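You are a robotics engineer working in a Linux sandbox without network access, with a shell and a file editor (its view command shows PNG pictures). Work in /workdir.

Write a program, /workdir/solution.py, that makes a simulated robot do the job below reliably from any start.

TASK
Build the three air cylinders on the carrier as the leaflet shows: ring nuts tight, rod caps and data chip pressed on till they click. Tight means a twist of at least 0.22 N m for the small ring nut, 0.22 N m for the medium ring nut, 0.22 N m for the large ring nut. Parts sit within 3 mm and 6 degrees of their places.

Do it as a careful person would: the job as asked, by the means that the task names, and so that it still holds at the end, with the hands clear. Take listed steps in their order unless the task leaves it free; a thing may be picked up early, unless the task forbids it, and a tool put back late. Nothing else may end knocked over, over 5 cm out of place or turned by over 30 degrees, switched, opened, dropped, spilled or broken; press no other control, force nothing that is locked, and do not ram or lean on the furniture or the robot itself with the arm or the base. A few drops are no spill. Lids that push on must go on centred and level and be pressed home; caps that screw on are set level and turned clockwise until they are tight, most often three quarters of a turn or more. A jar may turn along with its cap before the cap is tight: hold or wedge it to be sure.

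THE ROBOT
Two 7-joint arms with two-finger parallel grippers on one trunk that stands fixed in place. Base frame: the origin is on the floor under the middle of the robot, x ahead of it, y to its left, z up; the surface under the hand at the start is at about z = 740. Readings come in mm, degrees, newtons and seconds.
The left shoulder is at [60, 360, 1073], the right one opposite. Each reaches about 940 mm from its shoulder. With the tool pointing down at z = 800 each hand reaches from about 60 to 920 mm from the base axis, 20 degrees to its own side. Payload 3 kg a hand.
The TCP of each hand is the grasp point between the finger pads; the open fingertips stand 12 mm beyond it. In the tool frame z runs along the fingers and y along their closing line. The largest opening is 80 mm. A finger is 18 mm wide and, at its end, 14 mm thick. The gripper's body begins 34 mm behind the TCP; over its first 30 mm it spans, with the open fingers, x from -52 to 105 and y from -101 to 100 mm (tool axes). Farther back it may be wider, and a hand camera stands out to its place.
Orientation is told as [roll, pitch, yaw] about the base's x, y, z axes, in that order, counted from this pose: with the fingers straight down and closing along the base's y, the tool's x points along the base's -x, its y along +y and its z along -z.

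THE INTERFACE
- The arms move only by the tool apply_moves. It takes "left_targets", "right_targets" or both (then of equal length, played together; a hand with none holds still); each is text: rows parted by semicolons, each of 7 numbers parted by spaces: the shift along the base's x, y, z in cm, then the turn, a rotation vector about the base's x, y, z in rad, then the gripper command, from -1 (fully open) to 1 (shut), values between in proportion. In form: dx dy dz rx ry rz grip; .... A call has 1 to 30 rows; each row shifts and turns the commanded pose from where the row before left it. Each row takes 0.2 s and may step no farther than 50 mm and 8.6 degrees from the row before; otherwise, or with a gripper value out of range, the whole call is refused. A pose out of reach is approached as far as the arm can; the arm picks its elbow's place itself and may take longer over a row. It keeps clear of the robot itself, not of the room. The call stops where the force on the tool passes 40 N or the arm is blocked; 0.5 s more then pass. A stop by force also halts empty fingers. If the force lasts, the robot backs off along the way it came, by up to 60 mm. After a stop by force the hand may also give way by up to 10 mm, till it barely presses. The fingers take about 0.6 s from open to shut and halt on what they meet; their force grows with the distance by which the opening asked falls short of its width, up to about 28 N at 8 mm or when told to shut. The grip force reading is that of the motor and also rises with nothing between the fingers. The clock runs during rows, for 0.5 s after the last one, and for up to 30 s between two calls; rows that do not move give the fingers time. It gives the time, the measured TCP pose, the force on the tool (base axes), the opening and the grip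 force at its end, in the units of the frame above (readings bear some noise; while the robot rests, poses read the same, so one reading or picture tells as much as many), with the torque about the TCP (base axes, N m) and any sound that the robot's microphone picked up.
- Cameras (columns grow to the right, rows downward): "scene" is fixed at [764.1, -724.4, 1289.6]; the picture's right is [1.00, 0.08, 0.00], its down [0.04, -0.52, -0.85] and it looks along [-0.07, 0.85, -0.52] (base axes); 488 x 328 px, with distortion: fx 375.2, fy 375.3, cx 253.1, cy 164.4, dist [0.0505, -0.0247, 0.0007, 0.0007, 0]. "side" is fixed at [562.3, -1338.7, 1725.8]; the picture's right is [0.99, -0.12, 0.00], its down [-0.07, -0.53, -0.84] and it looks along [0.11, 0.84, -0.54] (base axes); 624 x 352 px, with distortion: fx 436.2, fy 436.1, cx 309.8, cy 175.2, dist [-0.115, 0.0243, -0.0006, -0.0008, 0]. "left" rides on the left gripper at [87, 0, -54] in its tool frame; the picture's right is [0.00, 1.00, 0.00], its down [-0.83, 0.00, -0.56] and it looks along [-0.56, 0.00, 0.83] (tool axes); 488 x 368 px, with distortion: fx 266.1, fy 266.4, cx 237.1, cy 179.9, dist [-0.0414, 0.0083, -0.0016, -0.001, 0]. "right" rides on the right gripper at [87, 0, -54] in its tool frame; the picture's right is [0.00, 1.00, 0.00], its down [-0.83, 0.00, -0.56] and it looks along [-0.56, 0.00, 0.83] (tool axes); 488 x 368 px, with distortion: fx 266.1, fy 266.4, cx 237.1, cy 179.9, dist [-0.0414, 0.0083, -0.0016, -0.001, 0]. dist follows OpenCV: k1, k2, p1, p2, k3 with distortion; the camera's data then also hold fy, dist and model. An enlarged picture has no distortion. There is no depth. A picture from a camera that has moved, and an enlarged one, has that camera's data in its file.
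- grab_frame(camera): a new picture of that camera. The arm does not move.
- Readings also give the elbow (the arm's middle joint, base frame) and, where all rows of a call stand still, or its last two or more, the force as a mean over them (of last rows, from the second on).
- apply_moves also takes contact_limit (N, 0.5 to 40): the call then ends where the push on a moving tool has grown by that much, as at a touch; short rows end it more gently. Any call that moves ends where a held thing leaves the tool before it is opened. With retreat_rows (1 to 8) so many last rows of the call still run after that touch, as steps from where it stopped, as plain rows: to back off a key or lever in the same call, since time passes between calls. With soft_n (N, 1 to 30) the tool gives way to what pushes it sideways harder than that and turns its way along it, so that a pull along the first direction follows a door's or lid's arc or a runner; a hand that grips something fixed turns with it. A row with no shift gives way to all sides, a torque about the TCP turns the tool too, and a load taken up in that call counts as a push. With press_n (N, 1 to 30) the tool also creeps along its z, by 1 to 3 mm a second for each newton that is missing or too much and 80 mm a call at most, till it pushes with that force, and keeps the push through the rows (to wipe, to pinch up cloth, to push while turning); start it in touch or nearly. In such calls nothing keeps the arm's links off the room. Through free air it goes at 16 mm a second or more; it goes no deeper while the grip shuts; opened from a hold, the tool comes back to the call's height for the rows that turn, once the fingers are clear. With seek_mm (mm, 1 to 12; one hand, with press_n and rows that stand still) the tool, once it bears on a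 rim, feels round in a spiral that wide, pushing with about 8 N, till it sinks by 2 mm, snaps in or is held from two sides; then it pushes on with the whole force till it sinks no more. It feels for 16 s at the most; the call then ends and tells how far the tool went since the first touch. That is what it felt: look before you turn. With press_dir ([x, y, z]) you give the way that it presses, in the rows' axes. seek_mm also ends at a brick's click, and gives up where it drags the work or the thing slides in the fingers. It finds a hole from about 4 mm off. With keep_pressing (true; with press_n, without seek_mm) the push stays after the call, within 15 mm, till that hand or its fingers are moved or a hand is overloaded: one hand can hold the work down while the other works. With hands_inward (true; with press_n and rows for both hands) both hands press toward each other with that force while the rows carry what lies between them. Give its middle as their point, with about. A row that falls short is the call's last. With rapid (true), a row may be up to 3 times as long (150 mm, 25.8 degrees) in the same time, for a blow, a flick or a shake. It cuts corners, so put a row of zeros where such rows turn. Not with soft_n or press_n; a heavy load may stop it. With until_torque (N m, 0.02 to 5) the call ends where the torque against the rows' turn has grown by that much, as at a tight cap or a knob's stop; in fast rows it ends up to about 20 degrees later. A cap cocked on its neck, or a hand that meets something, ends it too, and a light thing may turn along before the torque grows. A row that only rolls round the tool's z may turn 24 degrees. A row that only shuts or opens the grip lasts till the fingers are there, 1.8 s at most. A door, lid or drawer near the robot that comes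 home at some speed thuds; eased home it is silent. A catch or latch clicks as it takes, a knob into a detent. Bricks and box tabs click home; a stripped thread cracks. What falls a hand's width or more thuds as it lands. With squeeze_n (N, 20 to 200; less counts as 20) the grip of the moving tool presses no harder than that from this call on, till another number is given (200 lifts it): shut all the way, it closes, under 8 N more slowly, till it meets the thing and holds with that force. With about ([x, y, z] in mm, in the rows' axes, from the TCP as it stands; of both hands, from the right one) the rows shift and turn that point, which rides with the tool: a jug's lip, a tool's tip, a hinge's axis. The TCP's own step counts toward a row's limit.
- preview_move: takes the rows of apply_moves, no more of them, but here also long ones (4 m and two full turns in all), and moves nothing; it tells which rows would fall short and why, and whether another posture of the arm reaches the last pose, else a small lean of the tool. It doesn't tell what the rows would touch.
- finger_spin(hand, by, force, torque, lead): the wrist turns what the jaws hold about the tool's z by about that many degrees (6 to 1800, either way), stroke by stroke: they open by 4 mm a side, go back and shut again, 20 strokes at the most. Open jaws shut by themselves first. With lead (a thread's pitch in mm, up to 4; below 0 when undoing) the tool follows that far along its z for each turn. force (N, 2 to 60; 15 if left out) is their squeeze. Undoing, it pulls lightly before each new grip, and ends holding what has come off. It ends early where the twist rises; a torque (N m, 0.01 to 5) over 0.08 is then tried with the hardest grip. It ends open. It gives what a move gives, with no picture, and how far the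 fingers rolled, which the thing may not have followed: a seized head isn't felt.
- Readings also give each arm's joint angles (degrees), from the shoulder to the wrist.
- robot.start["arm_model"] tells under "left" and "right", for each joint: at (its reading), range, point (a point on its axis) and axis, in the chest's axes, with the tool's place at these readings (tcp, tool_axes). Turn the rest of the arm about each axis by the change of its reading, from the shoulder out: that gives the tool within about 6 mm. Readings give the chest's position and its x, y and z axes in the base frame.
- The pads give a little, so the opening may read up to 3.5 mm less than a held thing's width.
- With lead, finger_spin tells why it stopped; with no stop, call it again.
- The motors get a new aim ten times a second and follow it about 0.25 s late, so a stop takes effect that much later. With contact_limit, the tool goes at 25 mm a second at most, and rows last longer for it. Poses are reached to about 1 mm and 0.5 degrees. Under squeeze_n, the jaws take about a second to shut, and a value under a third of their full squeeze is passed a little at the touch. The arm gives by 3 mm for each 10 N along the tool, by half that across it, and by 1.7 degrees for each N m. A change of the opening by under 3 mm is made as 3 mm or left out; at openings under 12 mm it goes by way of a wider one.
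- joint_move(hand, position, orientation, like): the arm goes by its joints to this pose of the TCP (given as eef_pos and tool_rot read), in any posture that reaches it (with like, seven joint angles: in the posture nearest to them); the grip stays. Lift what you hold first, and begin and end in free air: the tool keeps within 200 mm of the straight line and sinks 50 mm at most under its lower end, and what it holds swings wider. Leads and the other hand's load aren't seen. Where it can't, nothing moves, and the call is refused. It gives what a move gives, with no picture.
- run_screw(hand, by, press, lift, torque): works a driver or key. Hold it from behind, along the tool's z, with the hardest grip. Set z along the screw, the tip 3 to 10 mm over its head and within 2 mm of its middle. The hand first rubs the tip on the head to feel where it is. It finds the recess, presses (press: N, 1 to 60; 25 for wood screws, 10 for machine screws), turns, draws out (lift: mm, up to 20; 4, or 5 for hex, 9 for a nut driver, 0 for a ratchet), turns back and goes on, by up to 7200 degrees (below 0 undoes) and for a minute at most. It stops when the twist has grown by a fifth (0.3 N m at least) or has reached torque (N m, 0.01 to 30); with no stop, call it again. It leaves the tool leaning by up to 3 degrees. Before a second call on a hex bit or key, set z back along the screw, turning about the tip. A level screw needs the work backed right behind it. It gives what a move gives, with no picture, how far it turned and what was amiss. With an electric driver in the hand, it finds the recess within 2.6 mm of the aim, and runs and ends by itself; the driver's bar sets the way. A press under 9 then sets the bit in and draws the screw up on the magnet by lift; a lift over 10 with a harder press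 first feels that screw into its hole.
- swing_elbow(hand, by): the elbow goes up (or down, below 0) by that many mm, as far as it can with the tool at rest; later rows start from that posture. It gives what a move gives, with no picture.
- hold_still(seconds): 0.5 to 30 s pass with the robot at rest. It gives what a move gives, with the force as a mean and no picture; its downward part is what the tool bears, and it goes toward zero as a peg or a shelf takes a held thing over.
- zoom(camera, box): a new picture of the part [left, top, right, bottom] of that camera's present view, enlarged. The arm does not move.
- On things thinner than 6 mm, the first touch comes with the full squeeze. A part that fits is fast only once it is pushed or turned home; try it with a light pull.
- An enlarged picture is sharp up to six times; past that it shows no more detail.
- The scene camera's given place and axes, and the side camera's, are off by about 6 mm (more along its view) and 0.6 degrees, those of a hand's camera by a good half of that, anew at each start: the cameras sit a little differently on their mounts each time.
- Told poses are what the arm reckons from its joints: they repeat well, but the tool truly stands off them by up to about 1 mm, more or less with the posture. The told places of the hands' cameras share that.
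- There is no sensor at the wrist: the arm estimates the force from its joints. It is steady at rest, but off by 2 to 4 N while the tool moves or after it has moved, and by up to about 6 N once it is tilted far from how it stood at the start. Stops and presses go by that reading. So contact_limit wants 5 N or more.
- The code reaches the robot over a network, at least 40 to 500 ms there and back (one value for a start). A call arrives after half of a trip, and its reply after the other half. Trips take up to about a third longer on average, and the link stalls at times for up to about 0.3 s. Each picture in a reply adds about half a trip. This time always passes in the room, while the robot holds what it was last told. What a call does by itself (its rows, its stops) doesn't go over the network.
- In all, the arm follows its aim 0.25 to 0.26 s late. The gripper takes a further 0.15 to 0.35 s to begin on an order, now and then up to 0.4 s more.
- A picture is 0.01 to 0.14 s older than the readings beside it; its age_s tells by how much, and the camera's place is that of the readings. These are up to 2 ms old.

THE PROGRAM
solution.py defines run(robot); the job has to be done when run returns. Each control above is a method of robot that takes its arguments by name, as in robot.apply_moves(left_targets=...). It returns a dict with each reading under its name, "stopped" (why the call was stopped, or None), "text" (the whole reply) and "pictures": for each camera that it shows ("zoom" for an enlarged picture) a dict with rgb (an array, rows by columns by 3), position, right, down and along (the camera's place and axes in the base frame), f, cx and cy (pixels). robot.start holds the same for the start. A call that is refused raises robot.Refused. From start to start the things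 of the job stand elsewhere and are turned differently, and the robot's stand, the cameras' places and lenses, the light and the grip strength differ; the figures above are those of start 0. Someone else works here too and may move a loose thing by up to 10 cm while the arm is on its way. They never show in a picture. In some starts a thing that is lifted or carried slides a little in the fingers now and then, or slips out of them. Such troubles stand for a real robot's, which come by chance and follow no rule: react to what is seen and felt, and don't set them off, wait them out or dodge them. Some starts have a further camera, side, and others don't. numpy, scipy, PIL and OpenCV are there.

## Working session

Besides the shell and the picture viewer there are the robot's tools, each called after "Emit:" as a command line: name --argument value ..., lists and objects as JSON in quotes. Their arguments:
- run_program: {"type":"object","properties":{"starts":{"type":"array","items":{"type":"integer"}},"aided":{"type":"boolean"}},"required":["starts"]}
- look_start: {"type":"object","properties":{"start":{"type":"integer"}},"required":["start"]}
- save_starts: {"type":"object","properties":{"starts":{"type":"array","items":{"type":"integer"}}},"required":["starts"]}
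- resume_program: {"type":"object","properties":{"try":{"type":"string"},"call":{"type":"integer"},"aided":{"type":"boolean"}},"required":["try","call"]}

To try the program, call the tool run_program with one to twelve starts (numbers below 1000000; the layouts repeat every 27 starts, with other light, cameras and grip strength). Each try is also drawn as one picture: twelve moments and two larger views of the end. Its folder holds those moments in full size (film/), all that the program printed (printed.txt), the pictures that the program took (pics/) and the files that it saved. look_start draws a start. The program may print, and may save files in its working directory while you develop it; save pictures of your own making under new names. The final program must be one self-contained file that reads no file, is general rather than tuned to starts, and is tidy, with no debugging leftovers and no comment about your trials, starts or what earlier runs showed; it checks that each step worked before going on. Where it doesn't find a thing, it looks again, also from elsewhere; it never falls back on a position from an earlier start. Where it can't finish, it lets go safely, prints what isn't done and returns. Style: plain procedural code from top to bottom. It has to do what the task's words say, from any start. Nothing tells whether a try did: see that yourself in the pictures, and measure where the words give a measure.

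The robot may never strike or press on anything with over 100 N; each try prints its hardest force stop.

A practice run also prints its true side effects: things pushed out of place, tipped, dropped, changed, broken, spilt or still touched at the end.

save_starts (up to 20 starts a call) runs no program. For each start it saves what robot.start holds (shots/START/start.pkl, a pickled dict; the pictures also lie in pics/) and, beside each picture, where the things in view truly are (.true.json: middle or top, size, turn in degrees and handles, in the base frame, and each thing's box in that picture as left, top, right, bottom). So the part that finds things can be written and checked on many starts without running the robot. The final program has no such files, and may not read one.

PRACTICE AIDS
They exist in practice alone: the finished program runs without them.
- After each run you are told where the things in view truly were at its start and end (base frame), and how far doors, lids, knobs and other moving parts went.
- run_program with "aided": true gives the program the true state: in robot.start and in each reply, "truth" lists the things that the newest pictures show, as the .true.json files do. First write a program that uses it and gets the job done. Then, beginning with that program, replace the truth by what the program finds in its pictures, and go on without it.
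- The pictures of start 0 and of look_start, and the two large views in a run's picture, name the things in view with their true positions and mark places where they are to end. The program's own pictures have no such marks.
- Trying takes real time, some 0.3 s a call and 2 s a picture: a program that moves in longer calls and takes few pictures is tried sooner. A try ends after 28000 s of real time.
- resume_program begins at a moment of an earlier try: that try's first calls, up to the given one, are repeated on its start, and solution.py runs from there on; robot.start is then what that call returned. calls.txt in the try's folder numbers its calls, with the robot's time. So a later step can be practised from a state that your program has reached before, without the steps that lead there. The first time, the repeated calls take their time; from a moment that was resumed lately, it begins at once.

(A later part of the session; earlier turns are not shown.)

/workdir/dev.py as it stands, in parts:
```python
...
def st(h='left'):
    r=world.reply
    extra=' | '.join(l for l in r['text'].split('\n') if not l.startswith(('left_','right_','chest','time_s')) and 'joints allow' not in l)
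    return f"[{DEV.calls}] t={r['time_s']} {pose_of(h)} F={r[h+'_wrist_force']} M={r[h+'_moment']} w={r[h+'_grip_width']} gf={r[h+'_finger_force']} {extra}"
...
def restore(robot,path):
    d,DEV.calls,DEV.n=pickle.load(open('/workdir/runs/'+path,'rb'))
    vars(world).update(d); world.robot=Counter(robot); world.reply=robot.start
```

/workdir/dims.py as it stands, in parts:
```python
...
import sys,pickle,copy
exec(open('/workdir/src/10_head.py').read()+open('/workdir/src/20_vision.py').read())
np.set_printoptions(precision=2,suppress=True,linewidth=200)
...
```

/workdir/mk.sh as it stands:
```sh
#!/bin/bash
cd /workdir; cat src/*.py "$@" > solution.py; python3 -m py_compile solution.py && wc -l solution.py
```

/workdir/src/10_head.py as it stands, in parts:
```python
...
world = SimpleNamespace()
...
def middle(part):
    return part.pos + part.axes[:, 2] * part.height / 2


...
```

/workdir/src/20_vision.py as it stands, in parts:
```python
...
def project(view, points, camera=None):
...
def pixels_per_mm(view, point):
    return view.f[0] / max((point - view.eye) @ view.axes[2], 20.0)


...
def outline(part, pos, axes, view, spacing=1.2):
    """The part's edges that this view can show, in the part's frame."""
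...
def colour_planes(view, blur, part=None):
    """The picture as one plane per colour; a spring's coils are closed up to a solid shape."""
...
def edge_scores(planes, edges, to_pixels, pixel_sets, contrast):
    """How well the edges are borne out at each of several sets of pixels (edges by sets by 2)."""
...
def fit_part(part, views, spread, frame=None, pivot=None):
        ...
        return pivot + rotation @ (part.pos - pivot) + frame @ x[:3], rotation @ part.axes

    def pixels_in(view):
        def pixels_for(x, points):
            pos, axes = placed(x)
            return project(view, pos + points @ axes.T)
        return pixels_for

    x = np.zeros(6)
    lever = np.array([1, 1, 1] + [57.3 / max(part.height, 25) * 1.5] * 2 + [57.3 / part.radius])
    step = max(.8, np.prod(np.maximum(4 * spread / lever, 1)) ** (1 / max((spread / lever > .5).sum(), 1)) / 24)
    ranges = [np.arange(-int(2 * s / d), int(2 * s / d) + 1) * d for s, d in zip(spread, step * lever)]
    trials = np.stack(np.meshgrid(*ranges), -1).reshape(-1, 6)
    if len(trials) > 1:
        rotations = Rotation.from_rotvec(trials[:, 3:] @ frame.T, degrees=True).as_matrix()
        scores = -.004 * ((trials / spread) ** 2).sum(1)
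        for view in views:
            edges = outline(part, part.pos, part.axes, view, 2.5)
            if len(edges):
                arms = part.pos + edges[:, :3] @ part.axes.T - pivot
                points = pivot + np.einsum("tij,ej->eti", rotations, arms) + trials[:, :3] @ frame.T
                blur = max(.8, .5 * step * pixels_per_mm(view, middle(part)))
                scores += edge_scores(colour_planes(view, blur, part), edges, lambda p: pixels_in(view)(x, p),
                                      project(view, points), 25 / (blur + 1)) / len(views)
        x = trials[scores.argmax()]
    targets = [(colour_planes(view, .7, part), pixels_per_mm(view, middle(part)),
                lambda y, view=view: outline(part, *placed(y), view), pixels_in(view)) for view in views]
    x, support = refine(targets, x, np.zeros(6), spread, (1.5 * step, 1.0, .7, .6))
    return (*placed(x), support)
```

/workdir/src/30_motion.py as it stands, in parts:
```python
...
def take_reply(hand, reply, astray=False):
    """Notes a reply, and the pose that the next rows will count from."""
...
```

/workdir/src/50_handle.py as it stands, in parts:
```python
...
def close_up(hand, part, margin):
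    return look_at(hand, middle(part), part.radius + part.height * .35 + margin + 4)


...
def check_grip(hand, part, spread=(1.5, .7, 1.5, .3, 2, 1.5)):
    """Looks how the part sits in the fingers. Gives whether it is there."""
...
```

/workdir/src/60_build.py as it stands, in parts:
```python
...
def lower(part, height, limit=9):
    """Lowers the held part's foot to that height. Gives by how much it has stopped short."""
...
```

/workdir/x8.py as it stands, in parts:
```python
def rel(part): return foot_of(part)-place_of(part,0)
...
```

```bash
cd /workdir; cat src/50_handle.py src/60_build.py src/90_run.py dev.py x8.py last.sh
```

```text
# ---------------------------------------------------------------- taking and setting down parts

def grasp_pose(part, yaw, pitch, short=0.0):
    """The pose that takes an upright part; a leaning hand may stop a little short of its axis."""
    slant, sign = np.radians(abs(pitch)), np.sign(pitch)
    tip = 12.2 * np.cos(slant) + 9 * np.sin(slant)
    floor = {"guide bush": 10.8, "rod cap": 3.0, "ring nut": 3.0, "data chip": 3.0}.get(part.kind, 0)
    height = max(part.hold - 12.2 + min(tip, 12.2) - (3 if pitch else 0), floor + tip)
    aside = about_z(yaw)[:, 0] * sign * (3 * np.sin(slant) + short)
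    return np.array([*(part.pos - aside + height * UP), yaw, pitch])


def grasp_room(hand, part, pose, opening, columns):
    points = hand_points(hand, pose, opening)
    body = points[((points - pose[:3]) @ tool_axes(pose))[:, 2] < -33]
    return min(clearance(points, columns), clearance(body, columns_of(part)) + 3,
               body[:, 2].min() - world.table - 2)


def grasps(hand, part, pitches, *leave_out):
    """Ways to take the part where it stands, best first: (merit, room, pose, opening)."""
    columns, found = obstacles(part, *leave_out), []
    ahead = bearing(part.pos - SHOULDER[hand])
    for pitch in pitches:
        for wound in np.arange(-190, 100, 10):
            pose = grasp_pose(part, ahead + SIDE[hand] * wound, pitch)
            if pitch and not reachable(hand, pose, 708):
                pose = grasp_pose(part, pose[3], pitch, 5.0)
            if reachable(hand, pose) and (not pitch or pitch * np.cos(np.radians(wound)) > 0):
                for play in (16, 9):
                    opening = min(80.0, part.width + play)
                    room = grasp_room(hand, part, pose, opening, columns)
                    merit = (min(room, 12) + min(room, 25) / 10 - abs(wound) / 60 - abs(pitch) / 8 - (16 - play) / 3
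                             - max(0.0, stretch(hand, pose) - 705) / 3)
                    found.append((merit, room, pose, opening))
                    if room > 12:
                        break
    return sorted((g for g in found if g[1] > 2), key=lambda g: -g[0])


def close_up(hand, part, margin):
    return look_at(hand, middle(part), part.radius + part.height * .35 + margin + 4)


def spot_part(hand, part, spread=(3, 3, .01, .01, .01, 3)):
    """Looks at a part from where the hand is and corrects its place. Gives whether it is there."""
    spread = np.array(spread, float)
    spread[5] = spread[5] if part.foot else .01
    pos, axes, support = fit_part(part, [close_up(hand, part, 2.5 * spread[0])], spread)
    if support > .45:
        part.pos, part.axes = pos, axes
    return support > .45


def check_grip(hand, part, spread=(1.5, .7, 1.5, .3, 2, 1.5)):
    """Looks how the part sits in the fingers. Gives whether it is there."""
    tcp, tool = tool_of(hand)
    part.pos, part.axes = tcp + tool @ part.grip[0], tool @ part.grip[1]
    spread = np.array(spread, float)
    spread[5] = spread[5] if part.foot else .01
    pos, axes, support = fit_part(part, [close_up(hand, part, 2.5 * spread[0])], spread, tool, tcp + 3 * tool[:, 2])
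    if support > .4:
        part.pos, part.axes = pos, axes
        part.grip = ((pos - tcp) @ tool, tool.T @ axes)
    return support > .4


def pick(hand, part, pose, opening):
    """Takes the part with the planned grasp."""
    world.opening[hand] = opening
    above = max(25.0, part.pos[2] + part.height + 28 - pose[2])
    travel(hand, raised(pose, above))
    planned = part.pos.copy()
    if not spot_part(hand, part):
        raise Lost(part, "is not where it was")
    pose = pose + np.array([*(part.pos - planned), 0, 0])
    if move(hand, raised(pose, above - 5), pose, step=5, contact_limit=10):
        raise Trouble(f"the fingers met something on their way to the {part.name}")
    set_fingers(hand, 0)
    spot_part(hand, part, (.8, .8, .01, .01, .01, 1.5))
    tcp, tool = tool_of(hand)
    part.grip = ((part.pos - tcp) @ tool, tool.T @ part.axes)
    world.held[hand] = part
    move(hand, raised(aim_of(hand), 15), step=8)
    check_grip(hand, part)


def pose_for(part, pos, yaw):
    """The hand's pose at that yaw which holds the part upright at pos."""
    lean = part.grip[1][:, 2]
    pose = np.array([0, 0, 0, yaw, np.degrees(np.arctan2(-lean[0], -lean[2]))])
    pose[4] *= abs(pose[4]) > 1.2
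    pose[:3] = pos - tool_axes(pose) @ part.grip[0]
    return pose


def let_go(hand, part, play=10.0, rise=30.0):
    part.pos, part.axes = carried(pose_of(hand), part.grip)
    world.held[hand] = None
    set_fingers(hand, part.width + play)
    move(hand, raised(aim_of(hand), 8), raised(aim_of(hand), rise), step=15)


def free_spot(hand, part):
    """Where the hand can set its part down for the left hand to take it upright: (place, yaw)."""
    columns, table = obstacles(part), world.table
    x, y = np.meshgrid(np.arange(world.front, 800, 15.0), np.arange(-240, 600, 15.0))
    spots = np.stack([x.ravel(), y.ravel(), 0 * x.ravel() + table], 1)
    gaps = (np.hypot(spots[:, :1] - columns[:, 0], spots[:, 1:2] - columns[:, 1]) - columns[:, 2]).min(1)
    gaps = np.min([gaps, carrier_gap(spots) - 10, leaflet_gap(spots) - 40], 0) - part.radius
    far = np.max([np.linalg.norm(spots[:, :2] - SHOULDER[h][:2], axis=1) for h in ("left", hand)], 0)
    merit = np.minimum(gaps, 45) - np.linalg.norm(spots - part.pos, axis=1) / 40
    stand_in, best = make_part(part.kind, part.size), (0, None, None)
    for index in [i for i in np.argsort(-merit) if gaps[i] > 12 and far[i] < 770][:60:3]:
        stand_in.pos = spots[index]
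        taking = max((g[1] for g in grasps("left", stand_in, [0], part)), default=0)
        for yaw in aim_of(hand)[3] + np.array([0, 20, -20, 40, -40, 60, -60, 90, -90]):
            pose = pose_for(part, stand_in.pos, yaw)
            if reachable(hand, pose):
                room = min(taking, grasp_room(hand, stand_in, pose, part.width + 10, columns))
                if room > 8:
                    return stand_in.pos, yaw
                best = max(best, (room, stand_in.pos, yaw), key=lambda b: b[0])
    if best[0] < 3:
        raise Trouble(f"there is no room to set the {part.name} down")
    return best[1:]


def set_down(hand, part):
    place, yaw = free_spot(hand, part)
    travel(hand, pose_for(part, place + 14 * UP, yaw))
    check_grip(hand, part)
    move(hand, pose_for(part, place + 5 * UP, yaw), pose_for(part, place - 1.0 * UP, yaw), step=2.5, contact_limit=8)
    let_go(hand, part)
    part.pos[2] = place[2]
    part.axes = about_z(bearing(part.axes[:, 0]))


def fetch(part):
    """Ends with the left hand holding the part upright."""
    upright = grasps("left", part, [0])
    if not upright or upright[0][1] < 5:
        leans = [0, 12, -12, 22, -22, 32, -32, 42, -42]
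        ways = [(g, hand) for hand in SIDE if np.linalg.norm((part.pos - SHOULDER[hand])[:2]) < 930
                for g in grasps(hand, part, leans)[:1]]
        if not ways:
            raise Trouble(f"neither hand can get at the {part.name}")
        (_, _, pose, opening), hand = max(ways, key=lambda way: way[0][0])
        if hand == "right" or pose[4]:
            park("left" if hand == "right" else "right")
            pick(hand, part, pose, opening)
            set_down(hand, part)
            upright = grasps("left", part, [0])
    park("right")
    pick("left", part, *upright[0][2:])


# ---------------------------------------------------------------- fitting the parts

# Heights of a part's foot over the table: where it first meets the work, and where it sits.
ENTRY = {"data chip": 18, "barrel": 20, "piston": 74, "spring": 118, "guide bush": 118, "ring nut": 118, "rod cap": 118}
SEAT = {"data chip": 12, "barrel": 12, "piston": 22, "spring": 34, "guide bush": 68, "ring nut": 64, "rod cap": 106}


def part_of(kind, size):
    return next(part for part in world.parts if (part.kind, part.size) == (kind, size))


def place_of(part, height):
    """A point at that height on the axis along which the part goes in."""
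    if part.kind in ("data chip", "barrel"):
        return on_carrier(SOCKET if part.kind == "data chip" else POCKETS[part.size], height)
    base = part_of("barrel" if part.kind in ("piston", "ring nut") else "piston", part.size)
    return np.array([*base.pos[:2], world.table + height])


def fitting_pose(part, height):
    """The left hand's pose that has the part on its axis, with its foot at that height."""
    yaw = bearing(world.carrier.axes[:, 0])
    if part.foot:
        yaw = wrap(yaw - bearing((TOOL_DOWN @ part.grip[1])[:, 0]) + 10, 90) - 10
    return pose_for(part, place_of(part, height), yaw)


def foot_of(part):
    return carried(pose_of("left"), part.grip)[0]


def line_up(part):
    """Brings the held part just over its place."""
    entry = ENTRY[part.kind]
    travel("left", fitting_pose(part, entry + 12))
    if not check_grip("left", part):
        raise Trouble(f"the {part.name} sits askew in the fingers")
    goal = fitting_pose(part, entry + 5)
    move("left", goal, step=4)
    for height in (3.5, 2.5):
        error = (place_of(part, 0) - foot_of(part))[:2]
        if np.linalg.norm(error) < .55:
            break
        goal = aim_of("left") + np.array([*(.8 * error), world.table + entry + height - foot_of(part)[2], 0, 0])
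        move("left", goal)


def lower(part, height, limit=9):
    """Lowers the held part's foot to that height. Gives by how much it has stopped short."""
    start = aim_of("left")
    way = foot_of(part)[2] - world.table - height
    slow = min(way, 10.0)
    poses = leg(start, raised(start, -slow), 2.5)
    if way > slow:
        poses += leg(poses[-1], raised(start, -way), 5)
    send("left", poses + poses[-1:], contact_limit=limit)
    return foot_of(part)[2] - world.table - height


def release(part, height):
    let_go("left", part, 10, 22 if part.kind != "spring" else 40)
    part.pos, part.fitted = place_of(part, height), True
    part.axes = world.carrier.axes


def begin(robot):
    world.robot, world.reply = robot, robot.start
    world.lens = {hand: robot.start["pictures"][hand] for hand in SIDE}
    world.mount = {hand: told_mount(world.lens[hand], hand) for hand in SIDE}
    world.opening = {hand: 80.0 for hand in SIDE}
    world.aim = {hand: tool_of(hand) for hand in SIDE}
    world.heard = []
    world.table, world.carrier, world.leaflet = 740.0, None, None
    world.held = {hand: None for hand in SIDE}
    world.parts = [make_part("data chip", 0)] + [make_part(kind, size) for kind in STEPS for size in range(3)]


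# ---- development only
import pickle, time, os, sys
np.set_printoptions(precision=2,suppress=True,linewidth=200)
DEV=SimpleNamespace(n=0,calls=0,fits=[],truth={},was=set())
def P(name): return next(p for p in world.parts if p.name==name)
def st(h='left'):
    r=world.reply
    extra=' | '.join(l for l in r['text'].split('\n') if not l.startswith(('left_','right_','chest','time_s')) and 'joints allow' not in l)
    return f"[{DEV.calls}] t={r['time_s']} {pose_of(h)} F={r[h+'_wrist_force']} M={r[h+'_moment']} w={r[h+'_grip_width']} gf={r[h+'_finger_force']} {extra}"
class Counter:
    def __init__(s,r): s._r=r; s.start=r.start; s.Refused=r.Refused
    def __getattr__(s,n):
        f=getattr(s._r,n)
        def g(**k):
            r=f(**k); DEV.calls+=1
            for t in r.get('truth',[]) if isinstance(r,dict) else []:
                c=np.array(t['centre'],float); old=DEV.truth.get(t['name']); DEV.truth[t['name']]=c
                held=any(p is not None and p.name==t['name'] for p in world.held.values())
                if old is not None and np.linalg.norm(c-old)>3 and not held and t['name'] not in DEV.was: print(f'!! [{DEV.calls}] moved',t['name'],old,'->',c,{k:v for k,v in t.items() if k not in('name','centre','box')})
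                (DEV.was.add if held else DEV.was.discard)(t['name'])
            DEV.was|={p.name for p in world.held.values() if p is not None}
            if r.get('stopped') or 'heard' in r['text']: print(f'!  [{DEV.calls}]',r.get('stopped'),[l for l in r['text'].splitlines() if l.startswith('heard')])
            return r
        return g
def overlay(view,part,pos,axes):
    im=np.ascontiguousarray(view.rgb[:,:,::-1])
    e=outline(part,pos,axes,view)
    for u,v in project(view,pos+e[:,:3]@axes.T): cv2.circle(im,(int(u*16),int(v*16)),12,(0,255,0),-1,cv2.LINE_AA,4)
    return im
_fit_part=fit_part
def fit_part(part,views,spread,frame=None,pivot=None):
    pos,axes,sup=_fit_part(part,views,spread,frame,pivot)
    if part.kind not in('carrier','leaflet') and getattr(DEV,'verbose',True):
        DEV.n+=1
        os.makedirs('fits',exist_ok=True)
        im=overlay(views[0],part,pos,axes); cv2.putText(im,f'{DEV.n} {part.name} {sup:.2f}',(4,28),0,.6,(0,255,255),2)
        cv2.imwrite(f'fits/{DEV.n:03d}.jpg',im)
        print(f'   fit {DEV.n} {part.name}{" (held)" if frame is not None else ""} sup={sup:.2f} pos={pos} d={pos-part.pos} tilt={np.degrees(axes[:2,2])} yaw={bearing(axes[:,0]):.1f}')
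        pickle.dump((part,[vars(v) for v in views],spread,frame,pivot,world.parts,(pos,axes,sup)),open(f'fits/{DEV.n:03d}.pkl','wb'))
    return pos,axes,sup
def save(tag):
    d={k:v for k,v in vars(world).items() if k not in('robot','reply')}
    pickle.dump((d,DEV.calls,DEV.n),open(f'state_{tag}.pkl','wb')); print(f'== state {tag} at call {DEV.calls}')
def restore(robot,path):
    d,DEV.calls,DEV.n=pickle.load(open('/workdir/runs/'+path,'rb'))
    vars(world).update(d); world.robot=Counter(robot); world.reply=robot.start
def rel(part): return foot_of(part)-place_of(part,0)
def run(robot):
    t0=time.time()
    begin(Counter(robot)); DEV.verbose=False
    survey(); DEV.verbose=True
    print('survey',world.reply['time_s'],round(time.time()-t0),world.carrier.pos,world.leaflet.pos,bearing(world.leaflet.axes[:,0]))
    for t in robot.start.get('truth',[]):
        d=P(t['name']).pos[:2]-t['centre'][:2]
        if np.linalg.norm(d)>1.8: print('  off',t['name'],d)
    save('survey')
    for part in world.parts:
        fetch(part); line_up(part); print('LINED',part.name,rel(part),st())
        if part.kind=='ring nut': break
        if part.kind=='spring': short=lower(part,56)
        else: short=lower(part,SEAT[part.kind]-.8)
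        print('LOW',round(short,1),rel(part),st())
        if part.kind=='data chip': send('left',[aim_of('left')]*8,press_n=22); print(rel(part),st())
        release(part,SEAT[part.kind])
        if part.kind!='spring': spot_part('left',part,(.8,.8,.01,.01,.01,.01))
    save('nut')
#!/bin/bash
cd /workdir; d=$(ls -d runs/* | tail -${1:-1} | head -1); echo $d; date; cut -c1-${2:-250} $d/printed.txt
```

```bash
cd /workdir; for s in 0 1; do echo == $s; cat runs/011_start$s/printed.txt | head -30; tail -5 runs/011_start$s/calls.txt | cut -c1-200; ls runs/011_start$s; done; free -m; nproc
```

```text
== 0
5 9.2 s zoom
6 12.8 s apply_moves
7 13.2 s zoom
8 18.6 s apply_moves
9 18.9 s zoom
calls.txt
film
film.png
pics
printed.txt
solution.py
== 1
5 8.5 s zoom
6 11.9 s apply_moves
7 12.1 s zoom
8 17.3 s apply_moves
9 17.6 s zoom
calls.txt
film
film.png
pics
printed.txt
solution.py
               total        used        free      shared  buff/cache   available
Mem:            3984         299        3402          13         503        3685
Swap:              0           0           0
2
```

```bash
cd /workdir; python3 - <<'E'
s=open('src/20_vision.py').read()
old=s[s.index("    x = np.zeros(6)\n    lever"):s.index("        x = trials[scores.argmax()]")]
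new='''    x = np.zeros(6)
    lever = np.array([1, 1, 1] + [57.3 / max(part.height, 25) * 1.5] * 2 + [57.3 / part.radius])
    free = max((spread / lever > .5).sum(), 1)
    step = max(.8, (np.prod(np.maximum(4 * spread / lever, 1)) / min(24 ** free, 14000)) ** (1 / free))
    ranges = [np.arange(-int(2 * s / d), int(2 * s / d) + 1) * d for s, d in zip(spread, step * lever)]
    trials = np.stack(np.meshgrid(*ranges), -1).reshape(-1, 6)
    if len(trials) > 1:
        rotations = Rotation.from_rotvec(trials[:, 3:] @ frame.T, degrees=True).as_matrix()
        scores = -.004 * ((trials / spread) ** 2).sum(1)
        for view in views:
            edges = outline(part, part.pos, part.axes, view, 2.5)
            blur = max(.8, .5 * step * pixels_per_mm(view, middle(part)))
            planes, arms = colour_planes(view, blur, part), part.pos + edges[:, :3] @ part.axes.T - pivot
            for some in np.array_split(np.arange(len(trials)), 1 + len(trials) // 1000) if len(edges) else ():
                points = pivot + np.einsum("tij,ej->eti", rotations[some], arms) + trials[some, :3] @ frame.T
                scores[some] += edge_scores(planes, edges, lambda p: pixels_in(view)(x, p), project(view, points),
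                                            25 / (blur + 1)) / len(views)
'''
open('src/20_vision.py','w').write(s.replace(old,new))
E
cat calt.py; cat off.py; grep -v '   fit' runs/011_start2/printed.txt | cut -c1-260
```

```text
exec(open('/workdir/off.py').read())
world.parts=[]
ims=[]
for s in range(4):
  for h in SIDE:
    V,pv,m=pickle.load(open(f'runs/010_start{s}/cal_{h}.pkl','rb'))
    V=[SimpleNamespace(**v) for v in V]; pv=SimpleNamespace(**pv)
    world.mount={h:m}; world.carrier=make_fixture("carrier",np.array([765.,160,740]),0)
    mount,c,sup=solve_mount(V,pv)
    touch=pickle.load(open(f'runs/010_start{s}/wide.pkl','rb'))[2][h]
    print(s,h,mount,c.pos,'z err %.2f'%(c.pos[2]-touch),round(sup,2),end=' ')
    mount[2]-=touch-c.pos[2]
    pv.eye,pv.axes=mounted(pv,mount)
    e=pad_outline(pv.opening); tp=lambda p:project(pv,pv.tcp+p@pv.tool.T); sc=pixels_per_mm(pv,pv.tcp)
    hit,n,ok=trace_edges(colour_planes(pv,.7),e,tp,2.5*sc); miss=-((hit-tp(e[:,:3]))*n).sum(1)/sc
    low=abs(e[:,4])>.9
    print('open',pv.opening,[round(np.median(miss[ok&(low==a)&((e[:,1]>0)==b)]),2) for a in (1,0) for b in (1,0)])
    if s<2: ims.append(draw(pv,pv.tcp+e[:,:3]@pv.tool.T,scale=1.5))
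cv2.imwrite('tmp/m.jpg',np.vstack([np.hstack(ims[:2]),np.hstack(ims[2:])]))
import sys,pickle,json,glob,copy,time
exec(''.join(open(f).read() for f in sorted(glob.glob('/workdir/src/*.py'))))
np.set_printoptions(precision=2,suppress=True,linewidth=200)
def load_state(path):
    d,_,_=pickle.load(open('/workdir/runs/'+path,'rb')); vars(world).update(d)
def disk_view(path,hand,opening=44.):
    j=json.load(open(path[:-4]+'.json')); j['rgb']=cv2.imread(path)[:,:,::-1].copy()
    u,_,vt=np.linalg.svd(np.array([j['right'],j['down'],j['along']],float)); A=u@vt; e=np.array(j['position'],float)
    L=world.lens[hand]
    v=SimpleNamespace(rgb=j['rgb'],hand=hand,told=(e,A),f=np.array([j['f'],j.get('fy',j['f'])]),dist=j.get('dist'),centre=np.array([j['cx'],j['cy']])-.5,opening=opening)
    v.tool=A.T@L.told[1]@L.tool; v.tcp=e+A.T@L.told[1]@(L.tcp-L.told[0])
    v.eye,v.axes=mounted(v,world.mount[hand]); return v
def draw(view,pts,col=(0,255,0),im=None,scale=1):
    if im is None: im=cv2.resize(np.ascontiguousarray(view.rgb[:,:,::-1]),None,fx=scale,fy=scale,interpolation=cv2.INTER_CUBIC)
    for u,v in (project(view,pts)+.5)*scale-.5: cv2.circle(im,(int(u*16),int(v*16)),12,col,-1,cv2.LINE_AA,4)
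    return im
survey 84.8 139 [765.88 159.99 739.85] [931.25  70.79 739.85] -18.546341021652182
== state survey at call 51
LINED data chip [ 0.53 -0.29 21.41] [63] t=105.9 [721.2 201.6 781.6   0.4   0.3] F=[-0.3, -1.1, 0.7] M=[0.06, -0.13, 0.13] w=16.9 gf=20.6 
!  [64] stopped in row 6 (left hand): the force on the tool changed by as much as was asked; the commanded pose now lies on the row's line, as far along as the tool got []
LOW 4.2 [ 0.53 -0.39 15.41] [64] t=108.0 [721.2 201.5 775.6   0.4   0.3] F=[0.1, 0.0, 2.1] M=[-0.05, -0.15, 0.08] w=16.9 gf=20.0 stopped in row 6 (left hand): the force on the tool changed by as much as was asked; the commanded pose now lies on the row's line,
!  [65] None ['heard: snap']
[ 1.26 -0.19 10.31] [65] t=110.4 [721.9 201.7 770.5   0.5   0.4] F=[-8.7, 2.4, 20.4] M=[0.19, -0.05, 0.14] w=17.3 gf=20.4 heard: snap
LINED small barrel [-0.24  0.09 23.75] [79] t=133.7 [765.2 242.4 818.  -16.5  -0.4] F=[-0.8, -0.3, -0.2] M=[-0.06, -0.27, 0.1] w=31.7 gf=19.8 
LOW 0.7 [-0.04 -0.11 11.95] [80] t=136.1 [765.4 242.2 806.2 -16.5  -0.4] F=[1.2, -1.5, 4.2] M=[0.1, 0.03, 0.07] w=31.7 gf=20.3 
LINED medium barrel [-0.37  0.16 25.58] [107] t=194.4 [765.1 160.4 820.6 -37.8  -0. ] F=[-0.7, 0.0, -0.7] M=[-0.12, -0.14, 0.24] w=39.2 gf=20.0 
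LOW 1.0 [ 0.23 -0.04 12.18] [108] t=196.8 [765.7 160.2 807.2 -37.8   0. ] F=[1.2, -1.1, -0.2] M=[-0.03, -0.04, 0.13] w=39.2 gf=19.6 
LINED large barrel [ 0.23 -0.05 23.29] [136] t=256.4 [766.2  68.1 818.3  32.3  -0.2] F=[0.9, 0.4, -0.2] M=[-0.16, 0.01, 0.13] w=47.5 gf=19.5 
LOW 0.9 [ 0.73 -0.15 12.09] [137] t=258.8 [766.7  68.  807.1  32.2  -0.2] F=[0.1, -0.9, 0.9] M=[-0.04, 0.04, 0.07] w=47.5 gf=20.5 
LINED small piston [ 0.16  0.17 77.44] [151] t=283.2 [766.5 241.9 906.9   0.   -0.3] F=[0.6, -1.2, 0.1] M=[-0.02, -0.03, 0.0] w=9.4 gf=19.8 
LOW 0.6 [ 0.32  0.27 21.84] [152] t=287.8 [766.5 242.  851.3   0.   -0.2] F=[-0.8, -0.9, 1.4] M=[-0.03, -0.13, 0.14] w=9.4 gf=20.0 
LINED medium piston [ 0.25  0.18 77.82] [166] t=310.4 [764.9 159.9 906.5   0.2  -0. ] F=[0.3, -1.9, 0.0] M=[-0.02, -0.08, 0.11] w=11.5 gf=19.7 
LOW 0.8 [ 0.45  0.08 22.02] [167] t=315.0 [765.1 159.8 850.7   0.2  -0. ] F=[0.1, -1.3, 2.9] M=[-0.01, -0.02, 0.07] w=11.5 gf=20.3 
LINED large piston [ 0.07 -0.08 77.3 ] [181] t=337.6 [765.6  67.5 906.1  -0.1   0. ] F=[-0.6, -0.6, 0.9] M=[-0.06, -0.11, 0.16] w=15.8 gf=20.3 
LOW 0.6 [ 0.57 -0.08 21.8 ] [182] t=342.2 [766.1  67.5 850.6  -0.1   0. ] F=[0.2, -0.5, 0.1] M=[-0.01, -0.12, 0.0] w=15.8 gf=20.2 
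LINED small spring [ -0.78   0.05 120.82] [197] t=368.3 [764.7 241.7 895.4   0.3   0.1] F=[1.2, -0.4, 0.4] M=[0.06, 0.09, 0.14] w=17.6 gf=19.9 
LOW -0.8 [-0.38 -0.25 55.22] [198] t=373.1 [765.1 241.4 829.8   0.3   0.1] F=[1.5, 0.0, 0.4] M=[-0.22, 0.07, 0.15] w=17.6 gf=20.5 
LINED medium spring [ -0.02  -0.26 120.69] [211] t=398.6 [766.7 159.6 894.5   0.1  -0.3] F=[0.7, -0.6, 1.1] M=[-0.04, -0.05, 0.12] w=19.8 gf=19.8 
LOW -0.3 [-0.02 -0.26 55.69] [212] t=403.4 [766.7 159.6 829.5   0.1  -0.3] F=[0.4, 0.2, 1.0] M=[-0.18, -0.06, 0.15] w=19.8 gf=19.7 
LINED large spring [  0.53  -0.04 122.55] [224] t=426.1 [766.3  67.5 895.6   0.    0.3] F=[0.7, -1.1, 1.6] M=[-0.09, -0.09, 0.19] w=24.1 gf=19.9 
LOW 0.0 [ 0.93  0.06 56.05] [225] t=431.2 [766.7  67.6 829.1  -0.    0.3] F=[0.1, -0.1, 1.9] M=[-0.06, -0.05, 0.19] w=24.1 gf=20.8 
LINED small guide bush [  0.07   0.4  122.71] [237] t=454.3 [766.1 242.4 885.6  -0.    0.4] F=[0.8, -0.1, 0.9] M=[-0.1, -0.02, 0.1] w=18.4 gf=19.8 
LOW 0.3 [ 0.17  0.4  67.51] [238] t=458.9 [766.2 242.4 830.4   0.    0.4] F=[-0.6, 0.4, 0.2] M=[-0.09, -0.17, 0.18] w=18.4 gf=19.9 
LINED medium guide bush [  0.12   0.19 122.65] [251] t=481.9 [764.8 160.2 885.   -0.    0. ] F=[0.3, -1.1, 0.4] M=[-0.07, -0.13, 0.16] w=20.2 gf=20.2 
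LOW 0.7 [ 0.12 -0.11 67.85] [252] t=486.5 [764.8 159.9 830.2   0.    0. ] F=[0.6, 0.1, 2.1] M=[-0.16, -0.01, 0.26] w=20.2 gf=20.0 
LINED large guide bush [  0.23   0.21 123.25] [277] t=530.9 [766.4  67.6 886.9  -0.1   0.3] F=[0.6, -0.7, 0.6] M=[-0.07, -0.19, 0.18] w=24.1 gf=19.8 
LOW 0.6 [ 0.03  0.11 67.85] [278] t=535.5 [766.2  67.5 831.5  -0.1   0.3] F=[-0.6, -2.0, 0.5] M=[0.12, -0.16, 0.23] w=24.1 gf=20.5 
LINED small ring nut [ -0.15   0.29 121.61] [306] t=593.9 [765.2 242.3 883.7  -0.    0.4] F=[1.0, 0.2, 0.4] M=[-0.09, -0.1, 0.13] w=40.3 gf=20.1 
== state nut at call 306
```

```bash
cd /workdir; cat > x9.py <<'E'
def run(robot):
    restore(robot,'011_start2/state_nut.pkl')
    part=world.held['left']; print(part.name,part.grip[0],rel(part),st())
    short=lower(part,62); print('LOW',rel(part),st())
    check_grip('left',part); print(rel(part))
    for k in range(3):
        r=world.robot.finger_spin(hand='left',by=200,force=15,torque=.3,lead=2); take_reply('left',r,True)
        print(r['text']); print(rel(part),st())
        v=close_up('left',part,20)
        for t in world.robot.grab_frame(camera='scene').get('truth',[]):
            if 'small' in t['name']: print('   ',t)
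E
./mk.sh dev.py x9.py
```

```text
1279 solution.py
```

Emit:
resume_program --try "011_start2" --call 306 --aided true

```text
start 2: the program crashed; ended at 594 s after 0 calls; force stops 0; side effects: cyl small nut is still touched; picture: runs/012_start2/film.png
truly, at the start (base frame, mm): small barrel middle [828.0, 378.0, 771.0], turned -71.0 degrees; small piston middle [583.0, 5.0, 788.0], turned -107.0 degrees; small spring middle [691.0, 492.0, 757.0], turned -100.0 degrees; small guide bush middle [627.0, 417.0, 751.0], turned -83.0 degrees; medium barrel middle [815.0, -77.0, 771.0], turned -108.0 degrees; medium piston middle [717.0, 324.0, 788.0], turned -83.0 degrees; medium spring middle [622.0, -157.0, 757.0], turned -77.0 degrees; medium guide bush middle [763.0, 444.0, 751.0], turned -95.0 degrees; large barrel middle [740.0, -70.0, 771.0], turned -87.0 degrees; large piston middle [643.0, 291.0, 788.0], turned -93.0 degrees; large spring middle [592.0, -70.0, 757.0], turned -75.0 degrees; large guide bush middle [911.0, 370.0, 751.0], turned -113.0 degrees; small ring nut middle [814.0, -184.0, 748.0], turned -84.0 degrees; small rod cap middle [722.0, -138.0, 748.0], turned -101.0 degrees; medium ring nut middle [650.0, 571.0, 748.0], turned -101.0 degrees; medium rod cap middle [705.0, -187.0, 748.0], turned -96.0 degrees
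truly, at the end (base frame, mm): small barrel middle [766.0, 242.0, 783.0], turned -90.0 degrees; small piston middle [766.0, 242.0, 810.0], turned -74.0 degrees; small spring middle [765.0, 242.0, 791.0], turned -111.0 degrees; small guide bush middle [766.0, 242.0, 819.0], turned -88.0 degrees; medium barrel middle [766.0, 160.0, 783.0], turned -90.0 degrees; medium piston middle [766.0, 160.0, 810.0], turned -70.0 degrees; medium spring middle [766.0, 160.0, 791.0], turned -34.0 degrees; medium guide bush middle [766.0, 160.0, 819.0], turned -101.0 degrees; large barrel middle [766.0, 68.0, 783.0], turned 0.0 degrees; large piston middle [766.0, 68.0, 810.0], turned -87.0 degrees; large spring middle [767.0, 67.0, 791.0], turned -36.0 degrees; large guide bush middle [766.0, 68.0, 819.0], turned -134.0 degrees; small ring nut middle [766.0, 242.0, 870.0], turned -46.0 degrees; small rod cap middle [722.0, -138.0, 748.0], turned -101.0 degrees; medium ring nut middle [650.0, 571.0, 748.0], turned -101.0 degrees; medium rod cap middle [705.0, -187.0, 748.0], turned -96.0 degrees
Traceback (most recent call last):
  File "solution.py", line 1271, in run
    part=world.held['left']; print(part.name,part.grip[0],rel(part),st())
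                                                          ^^^
NameError: name 'rel' is not defined
```

```bash
cd /workdir; grep -v '^def rel' x8.py > t && mv t x8.py; echo 'def rel(part): return foot_of(part)-place_of(part,0)' >> dev.py; ./mk.sh dev.py x9.py
```

```text
1280 solution.py
```

Emit:
resume_program --try "011_start2" --call 306 --aided true

```text
start 2: the program ran to its end; ended at 655 s after 11 calls; force stops 0; side effects: none; picture: runs/013_start2/film.png
truly, at the start (base frame, mm): small barrel middle [828.0, 378.0, 771.0], turned -71.0 degrees; small piston middle [583.0, 5.0, 788.0], turned -107.0 degrees; small spring middle [691.0, 492.0, 757.0], turned -100.0 degrees; small guide bush middle [627.0, 417.0, 751.0], turned -83.0 degrees; medium barrel middle [815.0, -77.0, 771.0], turned -108.0 degrees; medium piston middle [717.0, 324.0, 788.0], turned -83.0 degrees; medium spring middle [622.0, -157.0, 757.0], turned -77.0 degrees; medium guide bush middle [763.0, 444.0, 751.0], turned -95.0 degrees; large barrel middle [740.0, -70.0, 771.0], turned -87.0 degrees; large piston middle [643.0, 291.0, 788.0], turned -93.0 degrees; large spring middle [592.0, -70.0, 757.0], turned -75.0 degrees; large guide bush middle [911.0, 370.0, 751.0], turned -113.0 degrees; small ring nut middle [814.0, -184.0, 748.0], turned -84.0 degrees; small rod cap middle [722.0, -138.0, 748.0], turned -101.0 degrees; medium ring nut middle [650.0, 571.0, 748.0], turned -101.0 degrees; medium rod cap middle [705.0, -187.0, 748.0], turned -96.0 degrees
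truly, at the end (base frame, mm): small barrel middle [766.0, 242.0, 783.0], turned -91.0 degrees; small piston middle [766.0, 242.0, 810.0], turned -75.0 degrees; small guide bush middle [766.0, 242.0, 819.0], turned -90.0 degrees; medium barrel middle [766.0, 160.0, 783.0], turned -90.0 degrees; medium piston middle [766.0, 160.0, 810.0], turned -70.0 degrees; medium guide bush middle [766.0, 160.0, 819.0], turned -101.0 degrees; large barrel middle [766.0, 68.0, 783.0], turned 0.0 degrees; large piston middle [766.0, 68.0, 810.0], turned -87.0 degrees; large guide bush middle [766.0, 68.0, 819.0], turned -134.0 degrees; small ring nut middle [766.0, 242.0, 815.0], turned 75.0 degrees; small rod cap middle [722.0, -138.0, 748.0], turned -101.0 degrees; medium ring nut middle [650.0, 571.0, 748.0], turned -101.0 degrees; medium rod cap middle [705.0, -187.0, 748.0], turned -96.0 degrees; large ring nut middle [728.0, -273.0, 748.0], turned -103.0 degrees; large rod cap middle [935.0, 502.0, 748.0], turned -114.0 degrees; data chip middle [721.0, 202.0, 761.0], turned -99.0 degrees
M=[-0.09, -0.12, 0.23] w=61.2 gf=0.0 fingers rolled: 200.0 | strokes: 2
    {'name': 'small barrel', 'centre': [766.0, 242.0, 783.0], 'size': [35.0, 35.0, 62.0], 'yaw': -91.0, 'tilt': 0, 'foot_top_z': [752.0, 814.0]}
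    {'name': 'small piston', 'centre': [766.0, 242.0, 810.0], 'size': [24.0, 24.0, 96.0], 'yaw': -75.0, 'tilt': 0, 'foot_top_z': [762.0, 858.0]}
    {'name': 'small guide bush', 'centre': [766.0, 242.0, 819.0], 'size': [32.0, 32.0, 22.0], 'yaw': -90.0, 'tilt': 0, 'foot_top_z': [808.0, 830.0]}
    {'name': 'small ring nut', 'centre': [766.0, 242.0, 816.0], 'size': [42.0, 42.0, 16.0], 'yaw': -85.0, 'tilt': 0, 'foot_top_z': [808.0, 824.0]}
    {'name': 'small rod cap', 'centre': [722.0, -138.0, 748.0], 'size': [18.0, 18.0, 17.0], 'yaw': -101.0, 'tilt': 0, 'foot_top_z': [740.0, 757.0]}
time_s: 653.5
left_eef_pos: [766.1, 241.2, 829.0]
left_tool_rot: [-0.7, -0.5, -60.2]
left_wrist_force: [-0.1, 0.4, 0.4]
left_mean force: [0.04, 0.46, 0.73]
left_moment: [-0.12, -0.08, 0.17]
left_grip_width: 61.2
left_finger_force: 0.0
left_joint angles: [1.2, 47.4, 10.3, 84.6, -8.9, 49.1, -46.2]
left_elbow: [347.1, 339.1, 1226.9]
right_eef_pos: [470.7, -499.8, 1020.3]
right_tool_rot: [0.0, 0.0, 0.3]
right_wrist_force: [-0.9, -0.4, -0.6]
right_mean force: [-0.93, -0.38, -0.64]
right_moment: [0.0, -0.12, -0.02]
right_grip_width: 52.2
right_finger_force: 0.0
right_joint angles: [11.2, -18.2, -29.5, 143.8, -11.1, 52.7, -10.5]
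right_elbow: [38.0, -406.1, 1396.1]
chest position: [-0.0, 0.0, 1072.8]
chest axes: [[1.0, 0.0, 0.0], [0.0, 1.0, 0.0], [0.0, 0.0, 1.0]]
fingers rolled: 200.0
strokes: 3
[ 0.21 -1.39 66.85] [315] t=653.5 [766.1  241.2  829.   -60.21   0.5 ] F=[-0.1, 0.4, 0.4] M=[-0.12, -0.08, 0.17] w=61.2 gf=0.0 fingers rolled: 200.0 | strokes: 3
    {'name': 'small barrel', 'centre': [766.0, 242.0, 783.0], 'size': [35.0, 35.0, 62.0], 'yaw': -91.0, 'tilt': 0, 'foot_top_z': [752.0, 814.0]}
    {'name': 'small piston', 'centre': [766.0, 242.0, 810.0], 'size': [24.0, 24.0, 96.0], 'yaw': -75.0, 'tilt': 0, 'foot_top_z': [762.0, 858.0]}
    {'name': 'small guide bush', 'centre': [766.0, 242.0, 819.0], 'size': [32.0, 32.0, 22.0], 'yaw': -90.0, 'tilt': 0, 'foot_top_z': [808.0, 830.0]}
    {'name': 'small ring nut', 'centre': [766.0, 242.0, 815.0], 'size': [42.0, 42.0, 16.0], 'yaw': 75.0, 'tilt': 0, 'foot_top_z': [807.0, 823.0]}
    {'name': 'small rod cap', 'centre': [722.0, -138.0, 748.0], 'size': [18.0, 18.0, 17.0], 'yaw': -101.0, 'tilt': 0, 'foot_top_z': [740.0, 757.0]}
```

```bash
cd /workdir; grep -v "^right_\|^chest\|^left_elbow\|^    {.*\(barrel\|piston\|bush\|cap\)" runs/013_start2/printed.txt | cut -c1-300; cat runs/013_start2/calls.txt | tail -12; ls runs/013_start2/pics
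```

```text
small ring nut [-0.68 -0.07 22.25] [ -0.25   0.39 121.61] [306] t=593.9 [765.1 242.4 883.7  -0.    0.4] F=[1.0, 0.2, 0.4] M=[-0.09, -0.1, 0.13] w=40.3 gf=19.6 
!  [307] stopped in row 18 (left hand): the force on the tool changed by as much as was asked; the commanded pose now lies on the row's line, as far along as the tool got []
LOW [ 0.08  0.09 69.61] [307] t=598.3 [765.4 242.1 831.7  -0.    0.5] F=[0.3, -0.2, 2.4] M=[-0.01, -0.09, 0.07] w=40.3 gf=19.8 stopped in row 18 (left hand): the force on the tool changed by as much as was asked; the commanded pose now lies on the row's line, as far along as the tool got
   fit 83 small ring nut (held) sup=0.95 pos=[766.12 242.   809.4 ] d=[-0.16  0.   -0.06] tilt=[0.17 0.09] yaw=37.9
[-0.08  0.1  69.55]
time_s: 607.5
left_eef_pos: [765.8, 241.8, 829.8]
left_tool_rot: [0.1, 0.1, 160.2]
left_wrist_force: [-0.2, -2.1, 0.6]
left_mean force: [0.33, -1.7, 1.38]
left_moment: [0.13, -0.12, 0.17]
left_grip_width: 61.2
left_finger_force: 0.2
left_joint angles: [-17.0, 53.2, 34.6, 83.6, -34.1, 53.8, -172.7]
fingers rolled: 200.0
strokes: 2
[-0.83  0.09 67.65] [309] t=607.5 [ 765.8  241.8  829.8 -199.8   -0.1] F=[-0.2, -2.1, 0.6] M=[0.13, -0.12, 0.17] w=61.2 gf=0.2 fingers rolled: 200.0 | strokes: 2
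    {'name': 'small ring nut', 'centre': [766.0, 242.0, 817.0], 'size': [42.0, 42.0, 16.0], 'yaw': 114.0, 'tilt': 0, 'foot_top_z': [809.0, 825.0]}
time_s: 625.9
left_eef_pos: [766.1, 242.0, 829.4]
left_tool_rot: [-0.2, 0.1, 140.1]
left_wrist_force: [0.5, -0.1, 0.0]
left_mean force: [0.51, -0.16, 0.02]
left_moment: [-0.09, -0.12, 0.23]
left_grip_width: 61.2
left_finger_force: 0.0
left_joint angles: [-18.8, 54.4, 37.2, 83.4, -37.2, 54.7, -191.3]
fingers rolled: 200.0
strokes: 2
[-0.42  0.43 67.25] [312] t=625.9 [ 766.1  242.   829.4 -219.9   -0.1] F=[0.5, -0.1, 0.0] M=[-0.09, -0.12, 0.23] w=61.2 gf=0.0 fingers rolled: 200.0 | strokes: 2
    {'name': 'small ring nut', 'centre': [766.0, 242.0, 816.0], 'size': [42.0, 42.0, 16.0], 'yaw': -85.0, 'tilt': 0, 'foot_top_z': [808.0, 824.0]}
time_s: 653.5
left_eef_pos: [766.1, 241.2, 829.0]
left_tool_rot: [-0.7, -0.5, -60.2]
left_wrist_force: [-0.1, 0.4, 0.4]
left_mean force: [0.04, 0.46, 0.73]
left_moment: [-0.12, -0.08, 0.17]
left_grip_width: 61.2
left_finger_force: 0.0
left_joint angles: [1.2, 47.4, 10.3, 84.6, -8.9, 49.1, -46.2]
fingers rolled: 200.0
strokes: 3
[ 0.21 -1.39 66.85] [315] t=653.5 [766.1  241.2  829.   -60.21   0.5 ] F=[-0.1, 0.4, 0.4] M=[-0.12, -0.08, 0.17] w=61.2 gf=0.0 fingers rolled: 200.0 | strokes: 3
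    {'name': 'small ring nut', 'centre': [766.0, 242.0, 815.0], 'size': [42.0, 42.0, 16.0], 'yaw': 75.0, 'tilt': 0, 'foot_top_z': [807.0, 823.0]}
306 593.9 s apply_moves
307 598.3 s apply_moves
308 598.6 s zoom
309 607.5 s finger_spin
310 607.8 s zoom
311 608.3 s grab_frame
312 625.9 s finger_spin
313 626.2 s zoom
314 626.6 s grab_frame
315 653.5 s finger_spin
316 653.9 s zoom
317 654.3 s grab_frame
355_zoom.json
355_zoom.png
357_zoom.json
357_zoom.png
358_scene.json
358_scene.png
360_zoom.json
360_zoom.png
361_scene.json
361_scene.png
363_zoom.json
363_zoom.png
364_scene.json
364_scene.png
```

```bash
cd /workdir; cat > x9.py <<'E'
def tr(word):
    for t in world.robot.grab_frame(camera='left').get('truth',[]):
        if word in t['name']: print('   ',t['name'],t['centre'],t['yaw'],t['tilt'],{k:v for k,v in t.items() if k not in('name','centre','yaw','tilt','size','foot_top_z')})
def run(robot):
    restore(robot,'011_start2/state_nut.pkl')
    part=world.held['left']; print(part.name,part.grip[0],rel(part),st())
    short=lower(part,62); print('LOW',rel(part),st())
    for k in range(2):
        r=world.robot.finger_spin(hand='left',by=1440 if k==0 else 90,force=15,torque=.3,lead=1.5); take_reply('left',r,True)
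        print(rel(part),st(),r['left_joint angles'],r.keys())
        v=close_up('left',part,20)
        tr('small ring')
E
./mk.sh dev.py x9.py
```

```text
1281 solution.py
```

Emit:
resume_program --try "011_start2" --call 306 --aided true

```text
start 2: the program ran to its end; ended at 686 s after 7 calls; force stops 0; side effects: none; picture: runs/014_start2/film.png
truly, at the start (base frame, mm): small barrel middle [828.0, 378.0, 771.0], turned -71.0 degrees; small piston middle [583.0, 5.0, 788.0], turned -107.0 degrees; small spring middle [691.0, 492.0, 757.0], turned -100.0 degrees; small guide bush middle [627.0, 417.0, 751.0], turned -83.0 degrees; medium barrel middle [815.0, -77.0, 771.0], turned -108.0 degrees; medium piston middle [717.0, 324.0, 788.0], turned -83.0 degrees; medium spring middle [622.0, -157.0, 757.0], turned -77.0 degrees; medium guide bush middle [763.0, 444.0, 751.0], turned -95.0 degrees; large barrel middle [740.0, -70.0, 771.0], turned -87.0 degrees; large piston middle [643.0, 291.0, 788.0], turned -93.0 degrees; large spring middle [592.0, -70.0, 757.0], turned -75.0 degrees; large guide bush middle [911.0, 370.0, 751.0], turned -113.0 degrees; small ring nut middle [814.0, -184.0, 748.0], turned -84.0 degrees; small rod cap middle [722.0, -138.0, 748.0], turned -101.0 degrees; medium ring nut middle [650.0, 571.0, 748.0], turned -101.0 degrees; medium rod cap middle [705.0, -187.0, 748.0], turned -96.0 degrees
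truly, at the end (base frame, mm): small barrel middle [766.0, 242.0, 783.0], turned -89.0 degrees; small piston middle [766.0, 242.0, 810.0], turned -73.0 degrees; small guide bush middle [766.0, 242.0, 819.0], turned -87.0 degrees; medium barrel middle [766.0, 160.0, 783.0], turned -90.0 degrees; medium piston middle [766.0, 160.0, 810.0], turned -70.0 degrees; medium guide bush middle [766.0, 160.0, 819.0], turned -101.0 degrees; large barrel middle [766.0, 68.0, 783.0], turned 0.0 degrees; large piston middle [766.0, 67.0, 810.0], turned -87.0 degrees; large guide bush middle [766.0, 67.0, 819.0], turned -134.0 degrees; small ring nut middle [766.0, 242.0, 813.0], turned -63.0 degrees; small rod cap middle [722.0, -138.0, 748.0], turned -101.0 degrees; medium ring nut middle [650.0, 571.0, 748.0], turned -101.0 degrees; medium rod cap middle [705.0, -187.0, 748.0], turned -96.0 degrees; large ring nut middle [728.0, -273.0, 748.0], turned -103.0 degrees; large rod cap middle [935.0, 502.0, 748.0], turned -114.0 degrees; data chip middle [721.0, 202.0, 761.0], turned -99.0 degrees
small ring nut [-0.68 -0.07 22.25] [ -0.25   0.39 121.61] [306] t=593.9 [765.1 242.4 883.7  -0.    0.4] F=[1.0, 0.2, 0.4] M=[-0.09, -0.1, 0.13] w=40.3 gf=19.6 
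!  [307] stopped in row 18 (left hand): the force on the tool changed by as much as was asked; the commanded pose now lies on the row's line, as far along as the tool got []
LOW [-0.05  0.09 69.61] [307] t=598.3 [765.3 242.1 831.7  -0.    0.4] F=[0.7, 0.0, 2.4] M=[-0.03, -0.03, 0.08] w=40.3 gf=19.8 stopped in row 18 (left hand): the force on the tool changed by as much as was asked; the commanded pose now lies on the row's line, as far along as the tool got
!  [308] the twist at the wrist rose to the torque asked for []
[-0.94 -0.57 65.71] [308] t=670.1 [ 765.9  241.7  827.8 -147.1    0.1] F=[-0.8, -0.9, 1.0] M=[-0.03, -0.19, 0.18] w=61.2 gf=0.0 fingers rolled: 1073.0 | strokes: 8 | stopped: the twist at the wrist rose to the torque asked for [-9.3, 50.3, 24.3, 83.5, -24.5, 52.3, -124.5] dict_keys(['stopped', 'text', 'time_s', 'left_eef_pos', 'left_tool_rot', 'left_wrist_force', 'left_mean force', 'left_moment', 'left_grip_width', 'left_finger_force', 'left_joint angles', 'left_elbow', 'right_eef_pos', 'right_tool_rot', 'right_wrist_force', 'right_mean force', 'right_moment', 'right_grip_width', 'right_finger_force', 'right_joint angles', 'right_elbow', 'chest position', 'chest axes', 'fingers rolled', 'strokes', 'truth', 'pictures'])
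    small ring nut [766.0, 242.0, 813.0] -63.0 0 {}
!  [311] the twist at the wrist rose to the torque asked for []
[-0.74 -0.18 66.11] [311] t=684.4 [ 766.3   241.8   828.2  -172.41    0.4 ] F=[1.1, -0.2, 0.9] M=[-0.14, 0.07, 0.14] w=62.6 gf=0.0 fingers rolled: 11.0 | strokes: 2 | stopped: the twist at the wrist rose to the torque asked for [-12.2, 51.5, 28.3, 83.2, -28.8, 53.3, -147.6] dict_keys(['stopped', 'text', 'time_s', 'left_eef_pos', 'left_tool_rot', 'left_wrist_force', 'left_mean force', 'left_moment', 'left_grip_width', 'left_finger_force', 'left_joint angles', 'left_elbow', 'right_eef_pos', 'right_tool_rot', 'right_wrist_force', 'right_mean force', 'right_moment', 'right_grip_width', 'right_finger_force', 'right_joint angles', 'right_elbow', 'chest position', 'chest axes', 'fingers rolled', 'strokes', 'truth', 'pictures'])
    small ring nut [766.0, 242.0, 813.0] -63.0 0 {}
```

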